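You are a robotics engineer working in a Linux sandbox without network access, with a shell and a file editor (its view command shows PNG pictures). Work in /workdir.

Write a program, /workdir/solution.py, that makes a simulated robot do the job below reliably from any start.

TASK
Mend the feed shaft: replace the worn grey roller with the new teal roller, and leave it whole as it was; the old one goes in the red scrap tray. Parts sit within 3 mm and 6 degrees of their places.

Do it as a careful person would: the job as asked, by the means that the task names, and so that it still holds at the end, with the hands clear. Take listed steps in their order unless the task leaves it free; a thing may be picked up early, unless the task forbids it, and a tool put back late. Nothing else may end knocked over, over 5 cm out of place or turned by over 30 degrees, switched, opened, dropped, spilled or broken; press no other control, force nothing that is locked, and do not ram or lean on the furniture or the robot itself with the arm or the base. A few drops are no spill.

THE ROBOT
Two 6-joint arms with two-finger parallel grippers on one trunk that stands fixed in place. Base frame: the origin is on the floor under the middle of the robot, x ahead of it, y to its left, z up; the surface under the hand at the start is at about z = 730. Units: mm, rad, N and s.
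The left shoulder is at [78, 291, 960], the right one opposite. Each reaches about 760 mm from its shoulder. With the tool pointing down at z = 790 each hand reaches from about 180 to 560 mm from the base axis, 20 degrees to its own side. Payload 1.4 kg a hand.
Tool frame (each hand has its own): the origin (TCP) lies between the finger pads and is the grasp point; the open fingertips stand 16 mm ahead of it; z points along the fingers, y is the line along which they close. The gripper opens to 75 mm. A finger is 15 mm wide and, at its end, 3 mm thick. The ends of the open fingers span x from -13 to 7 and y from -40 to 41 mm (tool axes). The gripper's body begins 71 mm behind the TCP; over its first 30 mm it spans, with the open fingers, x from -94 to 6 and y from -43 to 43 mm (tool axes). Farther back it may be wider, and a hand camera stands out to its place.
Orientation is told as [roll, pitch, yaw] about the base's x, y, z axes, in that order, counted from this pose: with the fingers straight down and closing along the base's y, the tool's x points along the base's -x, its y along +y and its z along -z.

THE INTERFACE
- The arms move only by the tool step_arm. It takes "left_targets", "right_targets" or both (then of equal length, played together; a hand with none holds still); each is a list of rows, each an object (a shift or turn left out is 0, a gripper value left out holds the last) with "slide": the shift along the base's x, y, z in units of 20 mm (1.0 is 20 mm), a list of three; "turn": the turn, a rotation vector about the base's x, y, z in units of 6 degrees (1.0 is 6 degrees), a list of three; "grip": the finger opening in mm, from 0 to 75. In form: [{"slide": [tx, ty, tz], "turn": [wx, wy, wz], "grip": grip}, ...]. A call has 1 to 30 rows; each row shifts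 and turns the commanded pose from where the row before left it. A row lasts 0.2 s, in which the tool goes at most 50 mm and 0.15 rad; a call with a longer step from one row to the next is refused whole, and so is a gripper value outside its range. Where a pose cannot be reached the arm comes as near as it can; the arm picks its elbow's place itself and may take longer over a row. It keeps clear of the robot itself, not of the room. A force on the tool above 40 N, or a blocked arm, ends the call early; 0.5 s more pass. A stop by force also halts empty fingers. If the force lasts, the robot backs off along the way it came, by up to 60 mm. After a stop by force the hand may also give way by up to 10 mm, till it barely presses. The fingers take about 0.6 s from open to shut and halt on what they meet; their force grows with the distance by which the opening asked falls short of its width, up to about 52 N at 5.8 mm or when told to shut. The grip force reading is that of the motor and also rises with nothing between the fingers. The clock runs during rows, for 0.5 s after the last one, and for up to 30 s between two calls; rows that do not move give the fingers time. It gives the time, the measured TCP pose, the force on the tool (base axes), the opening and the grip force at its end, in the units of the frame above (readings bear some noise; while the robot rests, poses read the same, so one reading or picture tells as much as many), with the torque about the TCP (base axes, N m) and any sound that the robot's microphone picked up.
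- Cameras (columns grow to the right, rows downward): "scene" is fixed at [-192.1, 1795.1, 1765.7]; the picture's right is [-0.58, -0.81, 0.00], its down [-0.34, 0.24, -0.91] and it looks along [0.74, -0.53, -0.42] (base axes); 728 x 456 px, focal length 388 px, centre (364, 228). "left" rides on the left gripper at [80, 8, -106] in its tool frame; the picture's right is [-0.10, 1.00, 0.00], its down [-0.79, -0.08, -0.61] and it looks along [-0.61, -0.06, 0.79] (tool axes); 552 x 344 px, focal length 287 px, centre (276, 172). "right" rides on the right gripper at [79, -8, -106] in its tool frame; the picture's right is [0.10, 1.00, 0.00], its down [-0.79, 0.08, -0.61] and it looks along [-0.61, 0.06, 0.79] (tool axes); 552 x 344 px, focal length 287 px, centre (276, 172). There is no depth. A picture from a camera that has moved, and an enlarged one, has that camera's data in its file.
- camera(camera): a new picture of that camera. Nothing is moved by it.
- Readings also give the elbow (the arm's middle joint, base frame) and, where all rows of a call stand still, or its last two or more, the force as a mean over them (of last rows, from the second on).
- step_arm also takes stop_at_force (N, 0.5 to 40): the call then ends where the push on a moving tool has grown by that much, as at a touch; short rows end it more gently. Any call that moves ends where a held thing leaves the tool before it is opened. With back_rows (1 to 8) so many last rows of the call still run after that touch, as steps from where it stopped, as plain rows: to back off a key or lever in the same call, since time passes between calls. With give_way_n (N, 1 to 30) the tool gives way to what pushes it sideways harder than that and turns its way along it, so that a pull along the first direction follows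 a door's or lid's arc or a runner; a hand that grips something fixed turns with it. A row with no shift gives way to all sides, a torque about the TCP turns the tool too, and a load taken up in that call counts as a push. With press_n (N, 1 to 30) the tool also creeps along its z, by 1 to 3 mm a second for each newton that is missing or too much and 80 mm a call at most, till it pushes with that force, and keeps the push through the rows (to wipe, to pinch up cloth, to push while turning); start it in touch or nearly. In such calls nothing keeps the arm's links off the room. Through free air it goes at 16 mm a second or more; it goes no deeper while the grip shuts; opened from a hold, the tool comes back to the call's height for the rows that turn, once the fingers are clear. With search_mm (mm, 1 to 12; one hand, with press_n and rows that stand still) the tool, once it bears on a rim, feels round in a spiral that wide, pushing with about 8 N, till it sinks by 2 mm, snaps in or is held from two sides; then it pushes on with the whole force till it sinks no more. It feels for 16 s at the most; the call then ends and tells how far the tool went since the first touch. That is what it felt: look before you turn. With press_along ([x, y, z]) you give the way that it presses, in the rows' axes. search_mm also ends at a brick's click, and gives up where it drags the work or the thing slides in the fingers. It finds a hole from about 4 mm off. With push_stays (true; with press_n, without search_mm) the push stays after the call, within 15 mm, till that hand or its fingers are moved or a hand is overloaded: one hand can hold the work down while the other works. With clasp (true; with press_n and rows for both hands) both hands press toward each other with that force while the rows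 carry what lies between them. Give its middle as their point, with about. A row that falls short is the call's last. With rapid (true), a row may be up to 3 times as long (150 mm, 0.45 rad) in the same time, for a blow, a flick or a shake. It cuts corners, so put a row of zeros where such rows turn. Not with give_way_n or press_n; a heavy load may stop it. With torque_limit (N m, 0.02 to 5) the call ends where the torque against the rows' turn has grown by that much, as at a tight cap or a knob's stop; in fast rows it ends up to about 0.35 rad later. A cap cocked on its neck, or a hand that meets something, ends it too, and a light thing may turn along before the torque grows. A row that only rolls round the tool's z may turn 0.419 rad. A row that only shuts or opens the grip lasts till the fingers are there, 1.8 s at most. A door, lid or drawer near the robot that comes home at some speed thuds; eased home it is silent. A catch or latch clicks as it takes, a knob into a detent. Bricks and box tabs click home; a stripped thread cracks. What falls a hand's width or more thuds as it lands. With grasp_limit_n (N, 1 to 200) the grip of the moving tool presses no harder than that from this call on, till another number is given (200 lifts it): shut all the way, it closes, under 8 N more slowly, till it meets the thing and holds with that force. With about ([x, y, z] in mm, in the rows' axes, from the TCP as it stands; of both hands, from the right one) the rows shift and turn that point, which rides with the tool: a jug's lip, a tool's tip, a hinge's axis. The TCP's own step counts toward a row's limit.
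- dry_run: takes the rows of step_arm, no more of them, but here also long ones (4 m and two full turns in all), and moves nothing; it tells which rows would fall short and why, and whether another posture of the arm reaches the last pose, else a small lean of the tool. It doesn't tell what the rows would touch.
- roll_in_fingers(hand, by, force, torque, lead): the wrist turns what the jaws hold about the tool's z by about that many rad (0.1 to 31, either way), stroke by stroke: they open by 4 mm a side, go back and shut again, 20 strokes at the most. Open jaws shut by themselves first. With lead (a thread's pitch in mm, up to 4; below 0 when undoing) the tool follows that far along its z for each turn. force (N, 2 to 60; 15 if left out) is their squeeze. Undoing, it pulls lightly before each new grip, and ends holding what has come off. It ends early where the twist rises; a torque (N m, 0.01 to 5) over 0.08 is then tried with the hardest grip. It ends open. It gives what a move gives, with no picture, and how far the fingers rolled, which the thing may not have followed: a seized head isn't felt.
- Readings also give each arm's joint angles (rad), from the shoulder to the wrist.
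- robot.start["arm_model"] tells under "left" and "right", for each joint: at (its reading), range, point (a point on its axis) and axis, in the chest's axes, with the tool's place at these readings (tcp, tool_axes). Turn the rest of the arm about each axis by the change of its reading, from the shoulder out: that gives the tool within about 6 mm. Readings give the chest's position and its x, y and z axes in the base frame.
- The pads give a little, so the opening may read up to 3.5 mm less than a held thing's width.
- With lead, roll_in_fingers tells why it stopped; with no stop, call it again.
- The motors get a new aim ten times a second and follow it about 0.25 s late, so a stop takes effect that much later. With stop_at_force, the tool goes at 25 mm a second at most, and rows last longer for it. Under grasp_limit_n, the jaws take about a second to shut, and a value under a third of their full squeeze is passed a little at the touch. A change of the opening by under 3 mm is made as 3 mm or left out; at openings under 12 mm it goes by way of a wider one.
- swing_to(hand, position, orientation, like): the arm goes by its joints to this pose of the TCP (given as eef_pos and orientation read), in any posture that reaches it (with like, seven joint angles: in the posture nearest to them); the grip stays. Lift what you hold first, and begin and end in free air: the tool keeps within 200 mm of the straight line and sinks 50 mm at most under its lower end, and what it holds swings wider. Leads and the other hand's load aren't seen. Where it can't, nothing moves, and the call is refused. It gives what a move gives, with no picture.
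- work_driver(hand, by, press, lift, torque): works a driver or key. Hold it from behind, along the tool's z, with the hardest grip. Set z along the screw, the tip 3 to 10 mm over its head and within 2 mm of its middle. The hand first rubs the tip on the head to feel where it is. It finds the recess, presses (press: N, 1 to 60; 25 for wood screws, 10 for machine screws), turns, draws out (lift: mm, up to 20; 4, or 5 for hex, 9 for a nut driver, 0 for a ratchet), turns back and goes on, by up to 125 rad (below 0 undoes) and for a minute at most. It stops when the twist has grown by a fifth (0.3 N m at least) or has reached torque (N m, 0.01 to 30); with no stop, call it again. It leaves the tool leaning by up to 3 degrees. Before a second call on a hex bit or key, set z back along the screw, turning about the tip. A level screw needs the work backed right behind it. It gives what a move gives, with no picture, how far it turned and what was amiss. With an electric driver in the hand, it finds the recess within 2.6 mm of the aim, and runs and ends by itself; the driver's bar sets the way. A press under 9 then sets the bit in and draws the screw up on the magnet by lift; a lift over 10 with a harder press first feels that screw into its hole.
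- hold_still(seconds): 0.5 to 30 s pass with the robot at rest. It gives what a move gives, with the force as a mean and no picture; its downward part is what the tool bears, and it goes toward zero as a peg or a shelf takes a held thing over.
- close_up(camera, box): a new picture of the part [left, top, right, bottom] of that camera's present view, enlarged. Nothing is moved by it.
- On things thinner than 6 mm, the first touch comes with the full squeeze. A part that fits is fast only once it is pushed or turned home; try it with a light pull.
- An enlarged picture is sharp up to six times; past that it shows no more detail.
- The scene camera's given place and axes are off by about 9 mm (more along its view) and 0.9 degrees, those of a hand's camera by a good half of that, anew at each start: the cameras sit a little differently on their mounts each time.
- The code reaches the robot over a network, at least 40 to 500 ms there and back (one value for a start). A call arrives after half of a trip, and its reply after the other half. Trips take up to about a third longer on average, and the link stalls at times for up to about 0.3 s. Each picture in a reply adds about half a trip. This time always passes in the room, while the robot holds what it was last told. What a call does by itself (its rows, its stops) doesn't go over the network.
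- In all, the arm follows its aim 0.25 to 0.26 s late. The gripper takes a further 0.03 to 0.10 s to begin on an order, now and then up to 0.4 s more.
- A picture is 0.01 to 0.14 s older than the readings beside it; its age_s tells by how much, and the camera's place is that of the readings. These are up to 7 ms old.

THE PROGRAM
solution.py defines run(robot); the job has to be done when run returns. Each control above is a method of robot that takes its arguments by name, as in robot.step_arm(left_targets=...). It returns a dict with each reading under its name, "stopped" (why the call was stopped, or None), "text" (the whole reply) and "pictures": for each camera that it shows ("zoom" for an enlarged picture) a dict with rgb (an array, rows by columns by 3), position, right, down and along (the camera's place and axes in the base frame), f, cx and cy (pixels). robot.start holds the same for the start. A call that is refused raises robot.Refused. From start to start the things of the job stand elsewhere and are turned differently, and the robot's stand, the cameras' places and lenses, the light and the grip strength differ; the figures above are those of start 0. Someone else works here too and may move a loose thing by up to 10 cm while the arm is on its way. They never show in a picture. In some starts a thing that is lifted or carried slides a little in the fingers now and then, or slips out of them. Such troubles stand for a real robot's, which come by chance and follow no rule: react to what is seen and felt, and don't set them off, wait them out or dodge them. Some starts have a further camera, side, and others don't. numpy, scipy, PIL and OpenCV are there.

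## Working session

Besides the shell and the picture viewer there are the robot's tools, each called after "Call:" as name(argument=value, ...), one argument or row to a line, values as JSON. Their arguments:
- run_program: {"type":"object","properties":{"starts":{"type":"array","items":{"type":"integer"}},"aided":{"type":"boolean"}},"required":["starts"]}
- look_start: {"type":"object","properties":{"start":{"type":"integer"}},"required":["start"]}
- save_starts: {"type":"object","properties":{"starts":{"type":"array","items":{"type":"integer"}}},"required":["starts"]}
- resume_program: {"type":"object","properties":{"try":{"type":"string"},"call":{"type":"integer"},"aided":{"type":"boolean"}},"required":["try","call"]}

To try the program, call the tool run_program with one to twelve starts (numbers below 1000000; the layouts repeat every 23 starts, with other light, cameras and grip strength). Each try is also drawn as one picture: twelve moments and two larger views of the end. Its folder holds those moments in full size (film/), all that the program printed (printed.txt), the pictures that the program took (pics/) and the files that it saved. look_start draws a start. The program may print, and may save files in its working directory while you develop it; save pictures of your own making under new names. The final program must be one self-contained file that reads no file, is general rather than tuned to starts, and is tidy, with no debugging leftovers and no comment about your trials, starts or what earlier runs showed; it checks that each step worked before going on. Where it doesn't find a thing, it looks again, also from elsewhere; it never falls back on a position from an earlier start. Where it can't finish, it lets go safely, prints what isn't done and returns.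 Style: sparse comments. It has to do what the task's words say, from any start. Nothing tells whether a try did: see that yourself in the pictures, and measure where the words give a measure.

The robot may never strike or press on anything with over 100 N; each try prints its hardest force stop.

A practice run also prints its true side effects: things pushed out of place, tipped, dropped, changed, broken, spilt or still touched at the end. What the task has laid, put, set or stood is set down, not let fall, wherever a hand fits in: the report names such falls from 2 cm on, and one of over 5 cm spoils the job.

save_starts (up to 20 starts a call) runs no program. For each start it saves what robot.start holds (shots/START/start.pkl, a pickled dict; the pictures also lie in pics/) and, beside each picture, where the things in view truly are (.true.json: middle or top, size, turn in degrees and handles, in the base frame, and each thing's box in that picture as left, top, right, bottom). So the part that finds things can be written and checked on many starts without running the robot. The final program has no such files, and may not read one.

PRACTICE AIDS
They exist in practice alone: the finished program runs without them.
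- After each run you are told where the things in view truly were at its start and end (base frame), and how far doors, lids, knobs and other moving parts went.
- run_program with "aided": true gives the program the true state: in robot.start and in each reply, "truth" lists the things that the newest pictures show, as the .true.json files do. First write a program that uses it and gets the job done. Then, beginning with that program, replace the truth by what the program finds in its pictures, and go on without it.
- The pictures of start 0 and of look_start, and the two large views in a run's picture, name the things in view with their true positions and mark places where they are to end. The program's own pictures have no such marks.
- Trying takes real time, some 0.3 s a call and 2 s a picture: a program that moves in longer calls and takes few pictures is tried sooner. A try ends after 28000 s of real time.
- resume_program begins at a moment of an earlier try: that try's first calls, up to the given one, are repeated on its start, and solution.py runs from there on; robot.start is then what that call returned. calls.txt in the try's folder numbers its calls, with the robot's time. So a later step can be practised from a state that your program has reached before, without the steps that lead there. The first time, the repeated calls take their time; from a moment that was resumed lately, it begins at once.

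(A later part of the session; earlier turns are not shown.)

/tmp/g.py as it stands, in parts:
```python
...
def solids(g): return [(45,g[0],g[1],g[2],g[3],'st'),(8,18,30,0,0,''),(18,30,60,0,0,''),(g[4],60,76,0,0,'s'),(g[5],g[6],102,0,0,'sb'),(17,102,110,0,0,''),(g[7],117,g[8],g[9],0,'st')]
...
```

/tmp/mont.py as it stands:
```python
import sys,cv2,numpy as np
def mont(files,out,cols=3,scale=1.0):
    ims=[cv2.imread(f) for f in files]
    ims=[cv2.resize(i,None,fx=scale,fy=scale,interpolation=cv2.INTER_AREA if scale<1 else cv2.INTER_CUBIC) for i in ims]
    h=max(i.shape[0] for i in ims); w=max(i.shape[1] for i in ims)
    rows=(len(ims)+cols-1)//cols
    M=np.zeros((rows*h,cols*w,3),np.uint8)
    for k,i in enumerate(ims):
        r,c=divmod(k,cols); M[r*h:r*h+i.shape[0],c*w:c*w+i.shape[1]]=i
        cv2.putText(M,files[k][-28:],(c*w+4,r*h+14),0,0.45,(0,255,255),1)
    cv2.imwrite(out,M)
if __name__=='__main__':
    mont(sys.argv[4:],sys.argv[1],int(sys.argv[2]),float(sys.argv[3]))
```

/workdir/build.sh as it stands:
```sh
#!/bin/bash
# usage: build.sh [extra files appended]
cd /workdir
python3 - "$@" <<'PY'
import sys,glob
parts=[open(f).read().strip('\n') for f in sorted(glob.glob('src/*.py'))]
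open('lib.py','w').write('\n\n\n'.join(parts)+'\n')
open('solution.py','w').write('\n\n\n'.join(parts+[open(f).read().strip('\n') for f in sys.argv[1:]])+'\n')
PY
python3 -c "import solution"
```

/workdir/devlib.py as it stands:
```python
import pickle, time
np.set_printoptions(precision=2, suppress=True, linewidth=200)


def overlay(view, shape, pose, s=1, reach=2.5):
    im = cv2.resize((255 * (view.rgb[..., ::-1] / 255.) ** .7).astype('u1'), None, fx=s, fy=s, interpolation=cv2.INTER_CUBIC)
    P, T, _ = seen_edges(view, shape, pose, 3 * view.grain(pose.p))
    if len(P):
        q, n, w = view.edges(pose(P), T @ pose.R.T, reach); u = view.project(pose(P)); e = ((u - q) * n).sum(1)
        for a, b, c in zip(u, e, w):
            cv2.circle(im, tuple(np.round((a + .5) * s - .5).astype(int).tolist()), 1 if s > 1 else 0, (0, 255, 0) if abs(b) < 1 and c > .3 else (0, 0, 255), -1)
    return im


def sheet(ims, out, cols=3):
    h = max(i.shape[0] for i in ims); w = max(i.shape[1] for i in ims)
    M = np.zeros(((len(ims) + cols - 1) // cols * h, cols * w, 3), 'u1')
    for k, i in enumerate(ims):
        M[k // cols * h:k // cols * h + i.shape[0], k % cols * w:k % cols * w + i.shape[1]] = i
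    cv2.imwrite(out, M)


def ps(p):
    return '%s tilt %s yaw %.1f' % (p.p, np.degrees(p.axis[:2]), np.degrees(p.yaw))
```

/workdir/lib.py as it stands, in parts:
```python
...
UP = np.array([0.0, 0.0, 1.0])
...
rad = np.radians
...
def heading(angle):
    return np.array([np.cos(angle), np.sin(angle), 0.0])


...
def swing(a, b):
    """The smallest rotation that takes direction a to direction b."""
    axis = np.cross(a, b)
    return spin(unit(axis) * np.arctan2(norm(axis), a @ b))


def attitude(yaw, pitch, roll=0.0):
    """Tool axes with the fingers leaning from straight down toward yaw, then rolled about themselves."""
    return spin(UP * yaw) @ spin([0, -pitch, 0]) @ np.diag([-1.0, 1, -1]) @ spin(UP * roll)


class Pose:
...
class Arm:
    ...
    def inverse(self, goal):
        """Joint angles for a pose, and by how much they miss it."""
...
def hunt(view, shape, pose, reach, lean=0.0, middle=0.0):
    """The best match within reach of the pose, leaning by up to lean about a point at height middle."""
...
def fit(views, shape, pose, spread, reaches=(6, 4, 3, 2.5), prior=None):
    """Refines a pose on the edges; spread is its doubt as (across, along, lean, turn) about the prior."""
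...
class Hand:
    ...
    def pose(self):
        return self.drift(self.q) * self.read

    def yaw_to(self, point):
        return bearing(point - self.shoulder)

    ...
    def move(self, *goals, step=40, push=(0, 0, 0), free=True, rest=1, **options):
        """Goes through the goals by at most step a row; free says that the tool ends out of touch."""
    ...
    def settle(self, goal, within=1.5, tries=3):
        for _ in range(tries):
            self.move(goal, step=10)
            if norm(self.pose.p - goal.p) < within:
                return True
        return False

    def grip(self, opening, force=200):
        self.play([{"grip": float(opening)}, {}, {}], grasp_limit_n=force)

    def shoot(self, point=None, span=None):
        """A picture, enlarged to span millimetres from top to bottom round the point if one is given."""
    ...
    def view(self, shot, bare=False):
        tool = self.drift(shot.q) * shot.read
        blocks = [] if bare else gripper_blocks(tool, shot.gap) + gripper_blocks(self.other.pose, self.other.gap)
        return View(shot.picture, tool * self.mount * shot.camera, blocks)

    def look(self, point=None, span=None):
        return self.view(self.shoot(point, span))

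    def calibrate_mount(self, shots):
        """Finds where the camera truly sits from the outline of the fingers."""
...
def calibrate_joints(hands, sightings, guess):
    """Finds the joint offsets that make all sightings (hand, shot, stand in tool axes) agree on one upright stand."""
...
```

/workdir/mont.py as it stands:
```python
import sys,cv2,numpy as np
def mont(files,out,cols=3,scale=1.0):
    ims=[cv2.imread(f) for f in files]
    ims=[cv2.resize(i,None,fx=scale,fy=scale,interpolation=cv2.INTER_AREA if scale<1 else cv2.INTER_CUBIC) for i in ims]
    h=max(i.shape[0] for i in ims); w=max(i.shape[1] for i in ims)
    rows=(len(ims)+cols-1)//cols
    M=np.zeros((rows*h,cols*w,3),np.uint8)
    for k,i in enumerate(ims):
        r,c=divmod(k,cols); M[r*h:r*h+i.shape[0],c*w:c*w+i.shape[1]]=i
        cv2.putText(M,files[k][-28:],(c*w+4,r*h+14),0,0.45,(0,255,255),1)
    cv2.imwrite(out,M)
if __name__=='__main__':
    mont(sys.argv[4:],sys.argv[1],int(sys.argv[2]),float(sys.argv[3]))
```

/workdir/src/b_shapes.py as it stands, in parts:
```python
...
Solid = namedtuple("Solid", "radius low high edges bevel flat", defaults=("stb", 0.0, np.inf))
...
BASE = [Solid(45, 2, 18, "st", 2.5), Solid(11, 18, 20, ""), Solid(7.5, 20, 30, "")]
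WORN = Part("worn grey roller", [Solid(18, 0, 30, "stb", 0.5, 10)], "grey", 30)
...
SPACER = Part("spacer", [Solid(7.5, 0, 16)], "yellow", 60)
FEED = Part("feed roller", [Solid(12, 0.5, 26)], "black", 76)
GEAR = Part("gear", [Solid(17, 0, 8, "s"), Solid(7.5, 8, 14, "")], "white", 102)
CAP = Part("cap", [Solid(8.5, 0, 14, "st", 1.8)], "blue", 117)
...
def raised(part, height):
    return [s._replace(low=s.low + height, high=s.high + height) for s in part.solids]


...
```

```bash
cd /workdir && cat >> devlib.py <<'EOF'


TIP = np.array([5.5, 0, 16])
STACK = BASE + [s._replace(edges='') for s in raised(WORN, 30)] + sum([raised(p, p.seat) for p in (SPACER, FEED, GEAR, CAP)], [])
NC = [0]


class Spy:
    def __init__(s, robot):
        s.robot, s.start, s.Refused, s.last = robot, robot.start, robot.Refused, robot.start

    def __getattr__(s, name):
        def call(**kw):
            r = getattr(s.robot, name)(**kw); NC[0] += 1; s.last = r
            ex = [l for l in r['text'].split('\n') if l and not l.startswith(('left_', 'right_', 'time_s', 'chest', 'left joints', 'right joints', 'head pan'))]
            if name not in ('camera', 'close_up') and (ex or r['stopped']): print('  !', NC[0], r['stopped'], ex)
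            return r
        return call


def truth(robot, *names):
    return [(t['name'][-9:], t.get('centre'), t.get('yaw'), t.get('tilt')) for t in robot.last.get('truth', []) if any(n in t['name'] for n in names)]


def keep(name, **kw):
    pickle.dump(kw, open(name + '.pkl', 'wb'))


def state(H):
    return [{k: v for k, v in h.__dict__.items() if k not in ('robot', 'other')} for h in H]


def tip_at(point, yaw, pitch, roll=0.0):
    R = attitude(yaw, pitch, roll)
    return Pose(point - R @ TIP, R)


def setup(robot):
    H = [Hand(robot, 'left'), Hand(robot, 'right')]; H[0].other, H[1].other = H[1], H[0]
    st = np.r_[[t for t in robot.start['truth'] if 'stand' in t['name']][0]['centre'][:2], 730]; S = []
    for h, sg in zip(H, (1, -1)):
        h.whole; h.home = Pose([250, 300 * sg, 950], attitude(0, .2))
    H[1].move(H[1].home)
    for h in H:
        a = h.yaw_to(st); shots = []
        for pit, dy, back, z in [(0.15, 0, 140, 130), (0.5, 0.5, 100, 110), (0.8, 0, 130, 80), (0.5, -0.5, 100, 110), (0.5, 0, 80, 130)]:
            g = Pose(st + z * UP - heading(a + dy) * back, attitude(a + dy, pit))
            h.move(g); shots.append(h.shoot(st + 60 * UP, 210))
        q = h.calibrate_mount(shots)
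        for sh in shots:
            v = h.view(sh); f = fit([v], STACK, hunt(v, STACK, Pose(st), 30, .06, 60), (20, 20, .1, .01)); S.append((h, sh, sh.read.inv * f.pose)); print(h.side, '%.2f %.2f' % (q, f.quality))
        h.move(h.home)
    st, res = calibrate_joints(H, S, st); print('stand', st, res)
    return H, st
EOF
cat > exp.py <<'EOF'
def run(robot):
    robot = Spy(robot); H, st = setup(robot); L, R = H
    keep('cal', H=state(H), st=st, n=NC[0])
    a = R.yaw_to(st); pit = rad(55)
    for roll in (rad(90), rad(-90)):
        print(roll, R.arm.inverse(Pose(st + 30 * UP, attitude(a, pit, roll))))
    Rr = attitude(a, pit, rad(-90)); hold = Pose(st + 18 * UP - 19 * heading(a) - Rr @ [0, 0, 16] + 2 * UP, Rr)
    R.grip(0)
    R.move(hold + (-60 * heading(a) + 90 * UP)); R.move(hold + (-15 * heading(a) + 10 * UP), step=20)
    b = L.yaw_to(st); g = tip_at(st + 119 * UP - 3 * heading(b), b, rad(30))
    L.grip(45); L.move(g + (-60 * heading(b) + 10 * UP))
    L.look(); R.settle(hold + 3 * UP); R.look(); L.look(st + 30 * UP, 100)
    for F in (5, 15, 28):
        R.move(hold, push=-F * UP, step=5, free=False); print('hold', F, R.force, ps(hold.inv * R.pose), truth(robot, 'stand'))
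    v = L.look(st + 70 * UP, 170); f = fit([v], STACK, hunt(v, STACK, Pose(st), 8), (20, 20, .1, .01)); print(ps(f.pose), f.quality)
    st = f.pose(124 * UP) - 124 * UP
    g = tip_at(st + 119 * UP - 3 * heading(b), b, rad(30))
    L.move(g, step=15); L.settle(g); L.look(st + 124 * UP, 60)
    L.grip(0); print(L.gap, L.squeeze, L.force); g = L.pose
    for F in range(3, 37, 3):
        L.move(g + F / 6 * UP, push=F * UP, step=3, free=False, rest=2); print('pull', F, L.force, L.pose.p - g.p, R.force, truth(robot, 'stand', 'cap'))
        if L.pose.p[2] - g.p[2] > 12: break
    L.move(g + 40 * UP); L.look()
    R.move(hold + 2 * UP, step=5); R.move(hold + (-15 * heading(a) + 10 * UP), hold + (-90 * heading(a) + 90 * UP)); R.grip(75)
    L.move(g + 40 * UP + -50 * heading(b))
    for pit, back, z in ((.8, 60, 115), (0.2, 70, 150)):
        R.move(Pose(st + z * UP - heading(a) * back, attitude(a, pit))); R.look(); R.look(st + 122 * UP, 30)
    keep('end', H=state(H), st=st, n=NC[0])
EOF
./build.sh devlib.py exp.py
```

```text
(no output)
```

Call:
run_program(
  starts=[0],
  aided=true,
)

```text
start 0: the program crashed; ended at 41 s after 23 calls; force stops 0; side effects: none; picture: runs/014_start0/film.png
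truly, at the start (base frame, mm): feed shaft stand middle [500.0, 103.0, 792.0], turned -129.0 degrees; new teal roller middle [428.0, -133.0, 754.0], turned -110.0 degrees; shaft spacer middle [500.0, 103.0, 798.0], turned -129.0 degrees; feed roller middle [500.0, 103.0, 819.0], turned -129.0 degrees; drive gear middle [500.0, 103.0, 839.0], turned -129.0 degrees; retaining cap middle [500.0, 103.0, 854.0], turned -129.0 degrees; worn grey roller middle [503.0, 101.0, 775.0], turned -129.0 degrees; scrap top [490.0, 319.0, 734.0], turned -73.0 degrees; roller board middle [407.0, -167.0, 734.0], turned -85.0 degrees; red scrap tray middle [490.0, 319.0, 746.0], turned -73.0 degrees
truly, at the end (base frame, mm): feed shaft stand middle [500.0, 103.0, 792.0], turned -129.0 degrees; bronze bush middle [500.0, 103.0, 755.0], turned -129.0 degrees; new teal roller middle [428.0, -133.0, 754.0], turned -110.0 degrees; shaft spacer middle [500.0, 103.0, 798.0], turned -129.0 degrees; feed roller middle [500.0, 103.0, 819.0], turned -129.0 degrees; drive gear middle [500.0, 103.0, 839.0], turned -129.0 degrees; retaining cap middle [500.0, 103.0, 854.0], turned -129.0 degrees; worn grey roller middle [503.0, 101.0, 775.0], turned -129.0 degrees; scrap top [490.0, 319.0, 734.0], turned -73.0 degrees; roller board middle [407.0, -167.0, 734.0], turned -85.0 degrees; red scrap tray middle [490.0, 319.0, 746.0], turned -73.0 degrees
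left 0.61 0.93
left 0.61 0.96
left 0.61 0.94
left 0.61 0.99
left 0.61 0.97
right 0.82 0.91
right 0.82 0.96
right 0.82 0.95
right 0.82 0.96
right 0.82 0.84
stand [501.13 112.09 730.  ] 0.2673236734532397
Traceback (most recent call last):
  File "solution.py", line 602, in run
    keep('cal', H=state(H), st=st, n=NC[0])
    ~~~~^^^^^^^^^^^^^^^^^^^^^^^^^^^^^^^^^^^
  File "solution.py", line 569, in keep
    pickle.dump(kw, open(name + '.pkl', 'wb'))
    ~~~~~~~~~~~^^^^^^^^^^^^^^^^^^^^^^^^^^^^^^^
_pickle.PicklingError: Can't pickle <class '<run_path>.Arm'>: import of module '<run_path>' failed
```

```bash
cd /workdir && python3 - <<'EOF'
s=open('devlib.py').read()
a=s.index('class Spy'); b=s.index('def truth')
s=s[:a]+'''class Done(BaseException):
    pass


class Spy:
    """Records every reply; with past=(run folder, n) first plays back n recorded replies."""
    def __init__(s, robot, past=None):
        s.robot, s.log, s.past = robot, [], []
        s.Refused = getattr(robot, 'Refused', KeyError)
        if past:
            old = pickle.load(open('/workdir/' + past[0] + '/rec.pkl', 'rb'))
            s.past = old[1:past[1] + 1]; s.start = s.thaw(old[0][2]); s.log.append(old[0])
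        else:
            s.start = robot.start; s.log.append(('start', {}, s.freeze(s.start)))
        s.last = s.start; NC[0] = 0

    def freeze(s, r):
        return dict(r, pictures={k: dict(p, rgb=cv2.imencode('.png', p['rgb'])[1].tobytes()) for k, p in r.get('pictures', {}).items()})

    def thaw(s, r):
        return dict(r, pictures={k: dict(p, rgb=cv2.imdecode(np.frombuffer(p['rgb'], 'u1'), 1)) for k, p in r.get('pictures', {}).items()})

    def save(s):
        pickle.dump(s.log, open('rec.pkl', 'wb'))

    def __getattr__(s, name):
        def call(**kw):
            if s.past:
                item = s.past.pop(0); assert item[0] == name, (NC[0], item[0], name)
                r = s.thaw(item[2])
                if not s.past: print('==== live from', NC[0] + 1)
            elif s.robot is None:
                raise Done()
            else:
                r = getattr(s.robot, name)(**kw); item = (name, kw, s.freeze(r))
            s.log.append(item); NC[0] += 1; s.last = r
            ex = [l for l in r['text'].split('\\n') if l and not l.startswith(('left_', 'right_', 'time_s', 'chest', 'left joints', 'right joints', 'head pan'))]
            if name not in ('camera', 'close_up') and (ex or r['stopped']): print('  !', NC[0], r['stopped'], ex)
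            return r
        return call


def recorded(body, past=None):
    def run(robot):
        spy = Spy(robot, past)
        try:
            body(spy)
        finally:
            spy.save()
    return run


def say(*a):
    print('[%d]' % NC[0], *a)


'''+s[b:]
a=s.index('def keep'); b=s.index('def tip_at'); s=s[:a]+s[b:]
open('devlib.py','w').write(s)
s=open('exp.py').read()
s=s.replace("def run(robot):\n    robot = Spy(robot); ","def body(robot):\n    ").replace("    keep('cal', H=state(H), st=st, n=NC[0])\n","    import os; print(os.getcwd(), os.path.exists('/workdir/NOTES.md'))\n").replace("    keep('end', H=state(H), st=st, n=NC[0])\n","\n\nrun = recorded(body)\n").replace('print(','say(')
open('exp.py','w').write(s)
EOF
./build.sh devlib.py exp.py; df -h /workdir | tail -1
```

```text
/dev/vda        252G  1.9G   80G   3% /
```

Call:
run_program(
  starts=[0],
  aided=true,
)

```text
start 0: the program ran to its end; ended at 94 s after 60 calls; force stops 0; side effects: fs cap is still touched; picture: runs/015_start0/film.png
truly, at the start (base frame, mm): feed shaft stand middle [500.0, 103.0, 792.0], turned -129.0 degrees; new teal roller middle [428.0, -133.0, 754.0], turned -110.0 degrees; shaft spacer middle [500.0, 103.0, 798.0], turned -129.0 degrees; feed roller middle [500.0, 103.0, 819.0], turned -129.0 degrees; drive gear middle [500.0, 103.0, 839.0], turned -129.0 degrees; retaining cap middle [500.0, 103.0, 854.0], turned -129.0 degrees; worn grey roller middle [503.0, 101.0, 775.0], turned -129.0 degrees; scrap top [490.0, 319.0, 734.0], turned -73.0 degrees; roller board middle [407.0, -167.0, 734.0], turned -85.0 degrees; red scrap tray middle [490.0, 319.0, 746.0], turned -73.0 degrees
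truly, at the end (base frame, mm): feed shaft stand middle [500.0, 103.0, 792.0], turned -128.0 degrees; new teal roller middle [428.0, -133.0, 754.0], turned -110.0 degrees; shaft spacer middle [500.0, 103.0, 798.0], turned -129.0 degrees; feed roller middle [500.0, 103.0, 819.0], turned -129.0 degrees; drive gear middle [500.0, 103.0, 839.0], turned -129.0 degrees; retaining cap middle [484.0, 135.0, 902.0], turned -126.0 degrees; worn grey roller middle [503.0, 101.0, 775.0], turned -129.0 degrees; scrap top [490.0, 319.0, 734.0], turned -73.0 degrees; roller board middle [407.0, -167.0, 734.0], turned -85.0 degrees; red scrap tray middle [490.0, 319.0, 746.0], turned -73.0 degrees; feed shaft leaflet middle [722.0, 88.0, 863.0], turned -94.0 degrees
left 0.64 0.99
left 0.64 0.96
left 0.64 0.95
left 0.64 0.98
left 0.64 0.97
right 0.92 0.93
right 0.92 0.94
right 0.92 0.95
right 0.92 0.97
right 0.92 0.85
stand [499.8  112.67 730.  ] 0.3184669096662883
[23] /workdir/runs/015_start0 True
[23] 1.5707963267948966 (array([ 0.66,  1.04,  1.65, -0.51,  1.49,  1.52]), np.float64(0.003611251722818086))
[23] -1.5707963267948966 (array([ 0.85,  1.04,  1.65, -0.51,  1.65, -1.52]), np.float64(0.003612023527348415))
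[34] hold 5 [-1.9 -1.5  6.8] [-0.3  -1.62  0.77] tilt [-0.18 -0.44] yaw -0.1 [('aft stand', [500.0, 103.0, 792.0], -129.0, 0)]
[35] hold 15 [-1.9 -2.1 13.3] [-0.56  2.91  1.58] tilt [-0.18 -0.55] yaw -0.6 [('aft stand', [500.0, 103.0, 792.0], -129.0, 0)]
[36] hold 28 [ 0.4  1.4 19.5] [-0.72  9.48  1.21] tilt [-0.08 -0.38] yaw -0.8 [('aft stand', [500.0, 103.0, 792.0], -129.0, 0)]
[37] [500.62 112.32 729.27] tilt [ 0.22 -0.15] yaw -0.0 0.9103448275862069
[43] 15.7 51.8 [ 1.3 -0.8  3.8]
[44] pull 3 [ 0.   0.4 -1.8] [ 0.03 -0.78  1.01] [ 0.9  1.1 18.9] [('aft stand', [500.0, 103.0, 792.0], -129.0, 0), ('ining cap', [500.0, 103.0, 854.0], -129.0, 0)]
[45] pull 6 [ 2.7 -1.4 -4.1] [ 0.24 -0.88  1.59] [-0.2  0.  19. ] [('aft stand', [500.0, 103.0, 792.0], -129.0, 0), ('ining cap', [500.0, 103.0, 854.0], -129.0, 0)]
[46] pull 9 [ 4.6 -1.3 -7.3] [ 0.53 -0.98  2.59] [-0.6  0.3 19.6] [('aft stand', [500.0, 103.0, 792.0], -129.0, 0), ('ining cap', [500.0, 103.0, 854.0], -129.0, 0)]
[47] pull 12 [  3.6  -1.8 -11.2] [ 1.33 -0.17  3.29] [-1.4  0.2 20.6] [('aft stand', [500.0, 103.0, 792.0], -129.0, 0), ('ining cap', [500.0, 103.0, 854.0], -129.0, 0)]
  ! 48 None ['heard: pop']
[48] pull 15 [ 1.8 -1.  -1.1] [16.31 -7.24 20.02] [-0.4  1.3 19.2] [('aft stand', [500.0, 103.0, 792.0], -128.0, 0), ('ining cap', [517.0, 96.0, 873.0], -129.0, 5)]
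  ! 58 None ['right hand out of reach, approached as far as the arm can: row 3 (row 3: the arm would meet the other arm; short by 8.0 mm and 0.122 rad)']
```

```bash
cd /workdir && ls runs/015_start0/pics | grep png | tr '\n' ' '; python3 mont.py v/a.png 3 1 $(ls runs/015_start0/pics/*.png | tail -11)
```

```text
000_left.png 000_right.png 000_scene.png 003_zoom.png 006_zoom.png 008_zoom.png 010_zoom.png 013_zoom.png 017_zoom.png 019_zoom.png 022_zoom.png 024_zoom.png 026_zoom.png 036_left.png 039_right.png 040_zoom.png 045_zoom.png 051_zoom.png 061_left.png 069_right.png 070_zoom.png 072_right.png 073_zoom.png 
```

View /workdir/v/a.png

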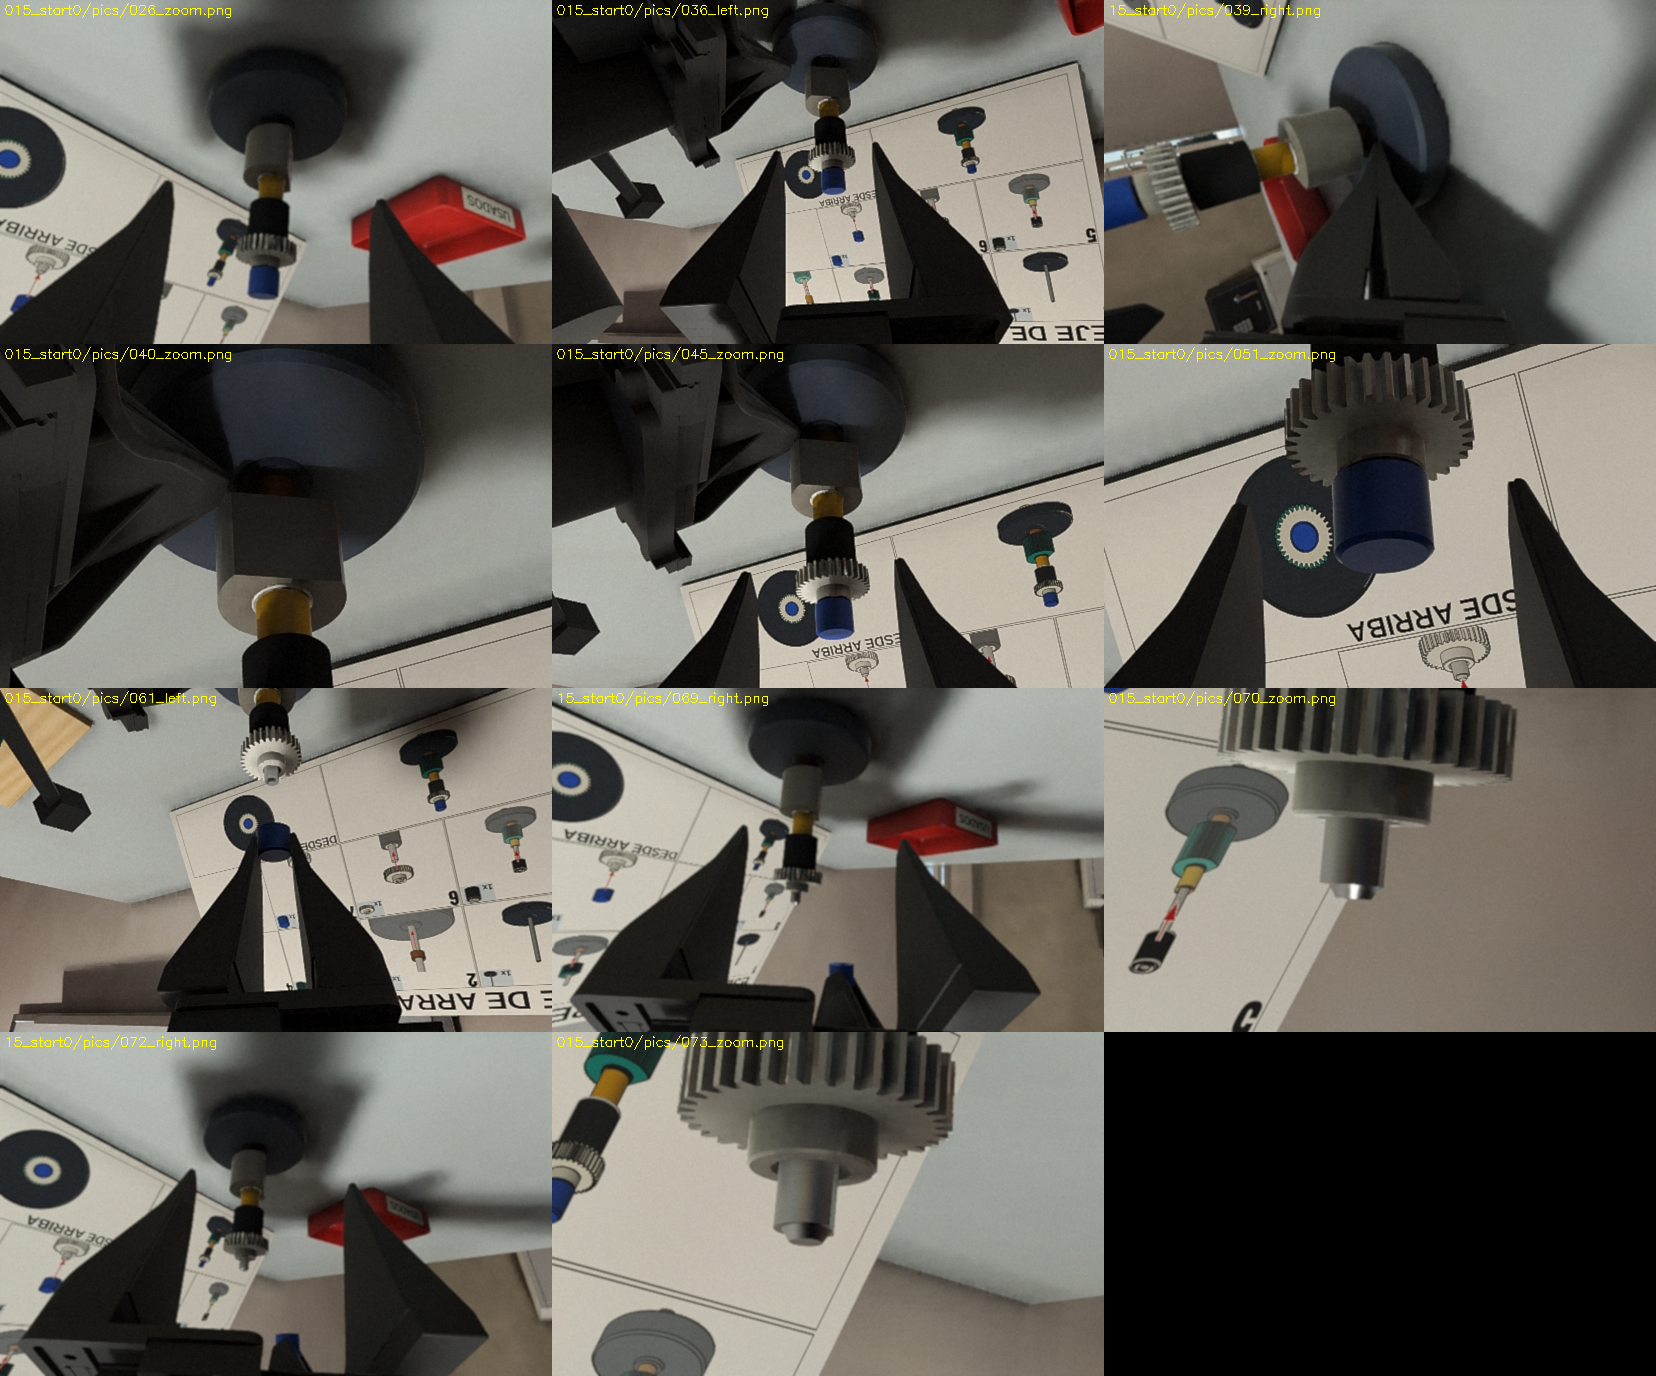

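```bash
cd /workdir && sed -n 47,56p runs/015_start0/calls.txt && python3 - <<'EOF'
s=open('exp.py').read()
a=s.index("    for pit, back, z in ((.8, 60, 115)")
s=s[:a]+'''    R.move(R.home)
    SH = [Solid(4, 30, 124, "s", 1)]
    stack = [WORN, SPACER, FEED, GEAR]
    spots = {CAP.name: st + [-70, 120, 0], GEAR.name: st + [-10, 110, 0], FEED.name: st + [-110, 65, 0], SPACER.name: st + [-110, 0, 0], WORN.name: st + [-70, -100, 0]}
    TIPH = {CAP.name: 2, GEAR.name: 1.5, FEED.name: 8, SPACER.name: 3, WORN.name: 12}

    def park(part, pit):
        p = spots[part.name]; c = L.yaw_to(p); g = tip_at(p + TIPH[part.name] * UP - 3 * heading(c), c, pit)
        L.move(g + 140 * UP, g + 15 * UP); L.move(g + 4 * UP, step=5)
        for d in (0, -3):
            L.move(g + d * UP, step=2, free=False); say('down', d, L.pose.p - g.p, L.force, truth(robot, part.name.split()[-1]))
        L.grip(2 * part.solids[0].radius + 20); L.move(g + 50 * UP, step=20)
        L.move(Pose(p + 75 * UP - 35 * heading(c), attitude(c, -0.15))); L.look(p + 12 * UP, 40)
        say('parked', truth(robot, part.name.split()[-1])); L.move(g + 140 * UP)

    park(CAP, rad(30))
    while stack:
        part = stack[-1]; pit = rad(38 if part is WORN else 30)
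        shape = BASE + SH + sum([[s._replace(edges='') if p is WORN else s for s in raised(p, p.seat)] for p in stack], [])
        if part is WORN: b = rad(-129 + 90 + 0)
        h = part.seat + TIPH[part.name]
        g = tip_at(st + h * UP - 3 * heading(b), b, pit)
        L.grip(2 * part.solids[0].radius + 20); L.move(g + (-50 * heading(b) + 60 * UP), g + (-50 * heading(b)))
        v = L.look(st + 60 * UP, 170); f = fit([v], shape, hunt(v, shape, Pose(st), 8), (20, 20, .02, .01)); say(part.name, ps(f.pose), f.quality)
        S = Pose(f.pose.p, swing(UP, f.pose.axis)); g = S * tip_at(h * UP - 3 * heading(b), b, pit)
        L.move(g, step=15); L.settle(g); L.grip(0); say(L.gap, L.squeeze, L.force); g = L.pose
        up = 124 + 12 - part.seat
        for z in np.linspace(0, up, 1 + int(up / 15))[1:]:
            L.move(g + z * S.axis, step=6); say('lift', L.pose.p - g.p, L.force, truth(robot, 'stand', part.name.split()[-1]))
        L.look(); L.look(L.pose([0, 0, 12]), 60)
        stack.pop(); park(part, pit)
    for pit, back, z in ((.8, 60, 115), (-0.2, 45, 190)):
        L.move(Pose(st + z * UP - heading(b) * back, attitude(b, pit))); L.look(); L.look(st + 122 * UP, 25)


run = recorded(body, ('runs/015_start0', 54))
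'''
open('exp.py','w').write(s)
EOF
./build.sh devlib.py exp.py
```

```text
47 76.2 s step_arm
48 77.8 s step_arm
49 78.8 s step_arm
50 78.9 s camera
51 84.0 s step_arm
52 85.6 s step_arm
53 87.2 s step_arm
54 88.5 s step_arm
55 92.1 s step_arm
56 92.2 s camera
```

Call:
resume_program(
  try="runs/015_start0",
  call=54,
  aided=true,
)

```text
start 0: the program ran to its end; ended at 239 s after 103 calls; force stops 0; side effects: none; picture: runs/016_start0/film.png
truly, at the start (base frame, mm): feed shaft stand middle [500.0, 103.0, 792.0], turned -129.0 degrees; new teal roller middle [428.0, -133.0, 754.0], turned -110.0 degrees; shaft spacer middle [500.0, 103.0, 798.0], turned -129.0 degrees; feed roller middle [500.0, 103.0, 819.0], turned -129.0 degrees; drive gear middle [500.0, 103.0, 839.0], turned -129.0 degrees; retaining cap middle [500.0, 103.0, 854.0], turned -129.0 degrees; worn grey roller middle [503.0, 101.0, 775.0], turned -129.0 degrees; scrap top [490.0, 319.0, 734.0], turned -73.0 degrees; roller board middle [407.0, -167.0, 734.0], turned -85.0 degrees; red scrap tray middle [490.0, 319.0, 746.0], turned -73.0 degrees
truly, at the end (base frame, mm): feed shaft stand middle [500.0, 103.0, 792.0], turned -128.0 degrees; bronze bush middle [500.0, 104.0, 755.0], turned -129.0 degrees; new teal roller middle [428.0, -133.0, 754.0], turned -110.0 degrees; shaft spacer middle [394.0, 104.0, 738.0], turned -136.0 degrees; feed roller middle [395.0, 170.0, 743.0], turned -127.0 degrees; drive gear middle [496.0, 213.0, 737.0], turned -116.0 degrees; worn grey roller middle [431.0, 3.0, 745.0], turned -128.0 degrees; scrap top [491.0, 321.0, 734.0], turned -74.0 degrees; red scrap tray middle [491.0, 321.0, 746.0], turned -74.0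 degrees; feed shaft leaflet middle [722.0, 88.0, 863.0], turned -94.0 degrees; roller board middle [407.0, -167.0, 734.0], turned -85.0 degrees
0 0.9558823529411765
[133] 34.7 51.9 [-3.7  1.6  1.6]
[134] lift [-0.26 -0.31 13.82] [ 0.9 -0.2 -3.7] [('aft stand', [500.0, 103.0, 792.0], -128.0, 0), ('al roller', [428.0, -133.0, 754.0], -110.0, 0), ('ey roller', [503.0, 101.0, 788.0], -129.0, 0), ('ler board', [407.0, -167.0, 734.0], -85.0, 0)]
[135] lift [-0.02  0.47 29.14] [ 0.3 -0.2 -2.3] [('aft stand', [500.0, 103.0, 792.0], -128.0, 0), ('al roller', [428.0, -133.0, 754.0], -110.0, 0), ('ey roller', [503.0, 101.0, 803.0], -129.0, 0), ('ler board', [407.0, -167.0, 734.0], -85.0, 0)]
[136] lift [ 0.03 -0.13 44.27] [-0.1 -0.3 -1.6] [('aft stand', [500.0, 103.0, 792.0], -128.0, 0), ('al roller', [428.0, -133.0, 754.0], -110.0, 0), ('ey roller', [503.0, 101.0, 818.0], -129.0, 0), ('ler board', [407.0, -167.0, 734.0], -85.0, 0)]
[137] lift [-0.19 -0.57 59.99] [ 0.3  0.  -1.8] [('aft stand', [500.0, 103.0, 792.0], -128.0, 0), ('al roller', [428.0, -133.0, 754.0], -110.0, 0), ('ey roller', [503.0, 101.0, 834.0], -129.0, 0), ('ler board', [407.0, -167.0, 734.0], -85.0, 0)]
[138] lift [ 0.25  0.01 75.73] [-1.3  0.5 -2. ] [('aft stand', [500.0, 103.0, 792.0], -128.0, 0), ('al roller', [428.0, -133.0, 754.0], -110.0, 0), ('ey roller', [503.0, 101.0, 850.0], -129.0, 0), ('ler board', [407.0, -167.0, 734.0], -85.0, 0)]
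[139] lift [ 0.42 -0.11 89.69] [ 1.4 -0.1 -1.8] [('aft stand', [500.0, 103.0, 792.0], -128.0, 0), ('al roller', [428.0, -133.0, 754.0], -110.0, 0), ('ey roller', [503.0, 101.0, 864.0], -129.0, 0), ('ler board', [407.0, -167.0, 734.0], -85.0, 0)]
[140] lift [ -0.91  -0.06 104.86] [ 0.1 -0.1 -1.2] [('aft stand', [500.0, 103.0, 792.0], -128.0, 0), ('al roller', [428.0, -133.0, 754.0], -110.0, 0), ('ey roller', [501.0, 101.0, 879.0], -129.0, 1), ('ler board', [407.0, -167.0, 734.0], -85.0, 0)]
[145] down 0 [-0.56  0.61  2.58] [-2.9  2.7  9.2] [('al roller', [428.0, -133.0, 754.0], -110.0, 0), ('ey roller', [431.0, 3.0, 745.0], -128.0, 0), ('ler board', [407.0, -167.0, 734.0], -85.0, 0)]
[146] down -3 [-0.45  0.43  1.6 ] [-10.4   8.6  16.7] [('al roller', [428.0, -133.0, 754.0], -110.0, 0), ('ey roller', [431.0, 3.0, 745.0], -128.0, 0), ('ler board', [407.0, -167.0, 734.0], -85.0, 0)]
[150] parked [('al roller', [428.0, -133.0, 754.0], -110.0, 0), ('ey roller', [431.0, 3.0, 745.0], -128.0, 0), ('ler board', [407.0, -167.0, 734.0], -85.0, 0)]
  ! 155 None ['left hand out of reach, approached as far as the arm can: row 9 (row 9: joint 4 at its end (1 is at the shoulder); short by 8.0 mm and 0.105 rad)']
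```

```bash
cd /workdir && sed -n '/live from/,$p' runs/016_start0/printed.txt | cut -c1-210 | head -60; python3 mont.py v/a.png 3 1 $(ls runs/016_start0/pics/*zoom.png | tail -15)
```

```text
==== live from 54
[58] down 0 [-0.59  0.58  0.76] [-2.7  0.2  3.7] [('ining cap', [434.0, 224.0, 737.0], -116.0, 0)]
[59] down -3 [ 0.42  0.3  -0.25] [-6.5  1.6 14.8] [('ining cap', [435.0, 224.0, 737.0], -116.0, 0)]
[63] parked [('ining cap', [435.0, 224.0, 737.0], -116.0, 0)]
[67] gear [499.72 112.58 729.89] tilt [0.05 0.16] yaw -0.0 0.8988095238095238
[70] 31.8 51.9 [-3.4  1.6  0.4]
[71] lift [ 0.36  0.08 14.26] [ 0.2  0.1 -1.5] [('aft stand', [500.0, 103.0, 792.0], -128.0, 0), ('rive gear', [500.0, 103.0, 852.0], -129.0, 1)]
[72] lift [-0.35 -0.67 31.22] [ 1.2  0.  -2.8] [('aft stand', [500.0, 103.0, 792.0], -128.0, 0), ('rive gear', [499.0, 104.0, 869.0], -129.0, 1)]
[77] down 0 [0.11 0.58 0.96] [-3.9  0.4  4. ] [('rive gear', [494.0, 213.0, 737.0], -116.0, 0)]
[78] down -3 [1.35 0.01 0.25] [-5.2  0.8  9.8] [('rive gear', [496.0, 213.0, 737.0], -116.0, 0)]
[82] parked [('rive gear', [496.0, 213.0, 737.0], -116.0, 0)]
[86] feed roller [499.82 112.57 729.75] tilt [ 0.11 -0.11] yaw -0.0 0.8507462686567164
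[90] 22.2 52.2 [-3.3  1.1 -0.4]
[91] lift [-0.54 -0.33 13.06] [ 2.3 -1.4 -1.6] [('aft stand', [500.0, 103.0, 792.0], -128.0, 0), ('al roller', [428.0, -133.0, 754.0], -110.0, 0), ('ed roller', [500.0, 103.0, 833.0], -130.0, 0), ('ey roller', 
[92] lift [-0.2  -0.04 28.52] [ 0.3 -0.3 -1.9] [('aft stand', [500.0, 103.0, 792.0], -128.0, 0), ('al roller', [428.0, -133.0, 754.0], -110.0, 0), ('ed roller', [500.0, 103.0, 848.0], -130.0, 0), ('ey roller', 
[93] lift [ 0.37 -0.27 43.08] [-0.1  0.3 -2.1] [('aft stand', [500.0, 103.0, 792.0], -128.0, 0), ('al roller', [428.0, -133.0, 754.0], -110.0, 0), ('ed roller', [500.0, 103.0, 863.0], -130.0, 0), ('ey roller', 
[94] lift [-0.25  0.07 59.29] [ 1.3 -0.2 -2. ] [('aft stand', [500.0, 103.0, 792.0], -128.0, 0), ('al roller', [428.0, -133.0, 754.0], -110.0, 0), ('ed roller', [499.0, 103.0, 879.0], -130.0, 0), ('ey roller', 
[99] down 0 [-0.85  0.24  0.75] [-1.9  0.7  1.7] [('al roller', [428.0, -133.0, 754.0], -110.0, 0), ('ed roller', [394.0, 170.0, 745.0], -127.0, 0), ('ey roller', [503.0, 101.0, 775.0], -129.0, 0), ('ler board'
[100] down -3 [-0.15 -0.15 -1.65] [-4.   1.9  5.5] [('al roller', [428.0, -133.0, 754.0], -110.0, 0), ('ed roller', [395.0, 170.0, 743.0], -127.0, 0), ('ey roller', [503.0, 101.0, 775.0], -129.0, 0), ('ler boar
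[104] parked [('al roller', [428.0, -133.0, 754.0], -110.0, 0), ('ed roller', [395.0, 170.0, 743.0], -127.0, 0), ('ey roller', [503.0, 101.0, 775.0], -129.0, 0), ('ler board', [407.0, -167.0, 734.0], -85.0, 0)]
[108] spacer [499.47 111.71 729.84] tilt [-0.06 -0.03] yaw -0.0 0.872093023255814
[111] 13.4 52.0 [-4.4  1.1  0.8]
[112] lift [ 0.01  1.08 12.17] [ 0.4 -0.4 -2.6] [('aft stand', [500.0, 103.0, 792.0], -128.0, 0), ('ft spacer', [500.0, 103.0, 809.0], -129.0, 1)]
[113] lift [ 0.17  0.18 28.03] [ 0.  -0.3 -2.5] [('aft stand', [500.0, 103.0, 792.0], -128.0, 0), ('ft spacer', [500.0, 103.0, 825.0], -129.0, 1)]
[114] lift [-0.33 -0.37 45.7 ] [ 1.6 -0.9 -2.5] [('aft stand', [500.0, 103.0, 792.0], -128.0, 0), ('ft spacer', [500.0, 103.0, 843.0], -129.0, 1)]
[115] lift [ 0.2   0.3  59.56] [ 1.2 -0.2 -2.3] [('aft stand', [500.0, 103.0, 792.0], -128.0, 0), ('ft spacer', [500.0, 103.0, 857.0], -129.0, 1)]
[116] lift [-0.41  0.16 75.83] [ 0.4 -0.4 -1. ] [('aft stand', [500.0, 103.0, 792.0], -128.0, 0), ('ft spacer', [499.0, 103.0, 873.0], -129.0, 1)]
[121] down 0 [0.03 0.38 0.83] [-0.9 -0.1  2.2] [('ft spacer', [392.0, 105.0, 738.0], -136.0, 0)]
[122] down -3 [ 1.57 -0.5   0.21] [-3.   1.   9.1] [('ft spacer', [394.0, 104.0, 738.0], -136.0, 1)]
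[126] parked [('ft spacer', [394.0, 104.0, 738.0], -136.0, 0)]
[130] worn grey roller [499.29 112.68 730.2 ] tilt [ 0.07 -0.06] yaw 0.0 0.9558823529411765
[133] 34.7 51.9 [-3.7  1.6  1.6]
[134] lift [-0.26 -0.31 13.82] [ 0.9 -0.2 -3.7] [('aft stand', [500.0, 103.0, 792.0], -128.0, 0), ('al roller', [428.0, -133.0, 754.0], -110.0, 0), ('ey roller', [503.0, 101.0, 788.0], -129.0, 0), ('ler board',
[135] lift [-0.02  0.47 29.14] [ 0.3 -0.2 -2.3] [('aft stand', [500.0, 103.0, 792.0], -128.0, 0), ('al roller', [428.0, -133.0, 754.0], -110.0, 0), ('ey roller', [503.0, 101.0, 803.0], -129.0, 0), ('ler board',
[136] lift [ 0.03 -0.13 44.27] [-0.1 -0.3 -1.6] [('aft stand', [500.0, 103.0, 792.0], -128.0, 0), ('al roller', [428.0, -133.0, 754.0], -110.0, 0), ('ey roller', [503.0, 101.0, 818.0], -129.0, 0), ('ler board',
[137] lift [-0.19 -0.57 59.99] [ 0.3  0.  -1.8] [('aft stand', [500.0, 103.0, 792.0], -128.0, 0), ('al roller', [428.0, -133.0, 754.0], -110.0, 0), ('ey roller', [503.0, 101.0, 834.0], -129.0, 0), ('ler board',
[138] lift [ 0.25  0.01 75.73] [-1.3  0.5 -2. ] [('aft stand', [500.0, 103.0, 792.0], -128.0, 0), ('al roller', [428.0, -133.0, 754.0], -110.0, 0), ('ey roller', [503.0, 101.0, 850.0], -129.0, 0), ('ler board',
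[139] lift [ 0.42 -0.11 89.69] [ 1.4 -0.1 -1.8] [('aft stand', [500.0, 103.0, 792.0], -128.0, 0), ('al roller', [428.0, -133.0, 754.0], -110.0, 0), ('ey roller', [503.0, 101.0, 864.0], -129.0, 0), ('ler board',
[140] lift [ -0.91  -0.06 104.86] [ 0.1 -0.1 -1.2] [('aft stand', [500.0, 103.0, 792.0], -128.0, 0), ('al roller', [428.0, -133.0, 754.0], -110.0, 0), ('ey roller', [501.0, 101.0, 879.0], -129.0, 1), ('ler boar
[145] down 0 [-0.56  0.61  2.58] [-2.9  2.7  9.2] [('al roller', [428.0, -133.0, 754.0], -110.0, 0), ('ey roller', [431.0, 3.0, 745.0], -128.0, 0), ('ler board', [407.0, -167.0, 734.0], -85.0, 0)]
[146] down -3 [-0.45  0.43  1.6 ] [-10.4   8.6  16.7] [('al roller', [428.0, -133.0, 754.0], -110.0, 0), ('ey roller', [431.0, 3.0, 745.0], -128.0, 0), ('ler board', [407.0, -167.0, 734.0], -85.0, 0)]
[150] parked [('al roller', [428.0, -133.0, 754.0], -110.0, 0), ('ey roller', [431.0, 3.0, 745.0], -128.0, 0), ('ler board', [407.0, -167.0, 734.0], -85.0, 0)]
  ! 155 None ['left hand out of reach, approached as far as the arm can: row 9 (row 9: joint 4 at its end (1 is at the shoulder); short by 8.0 mm and 0.105 rad)']
```

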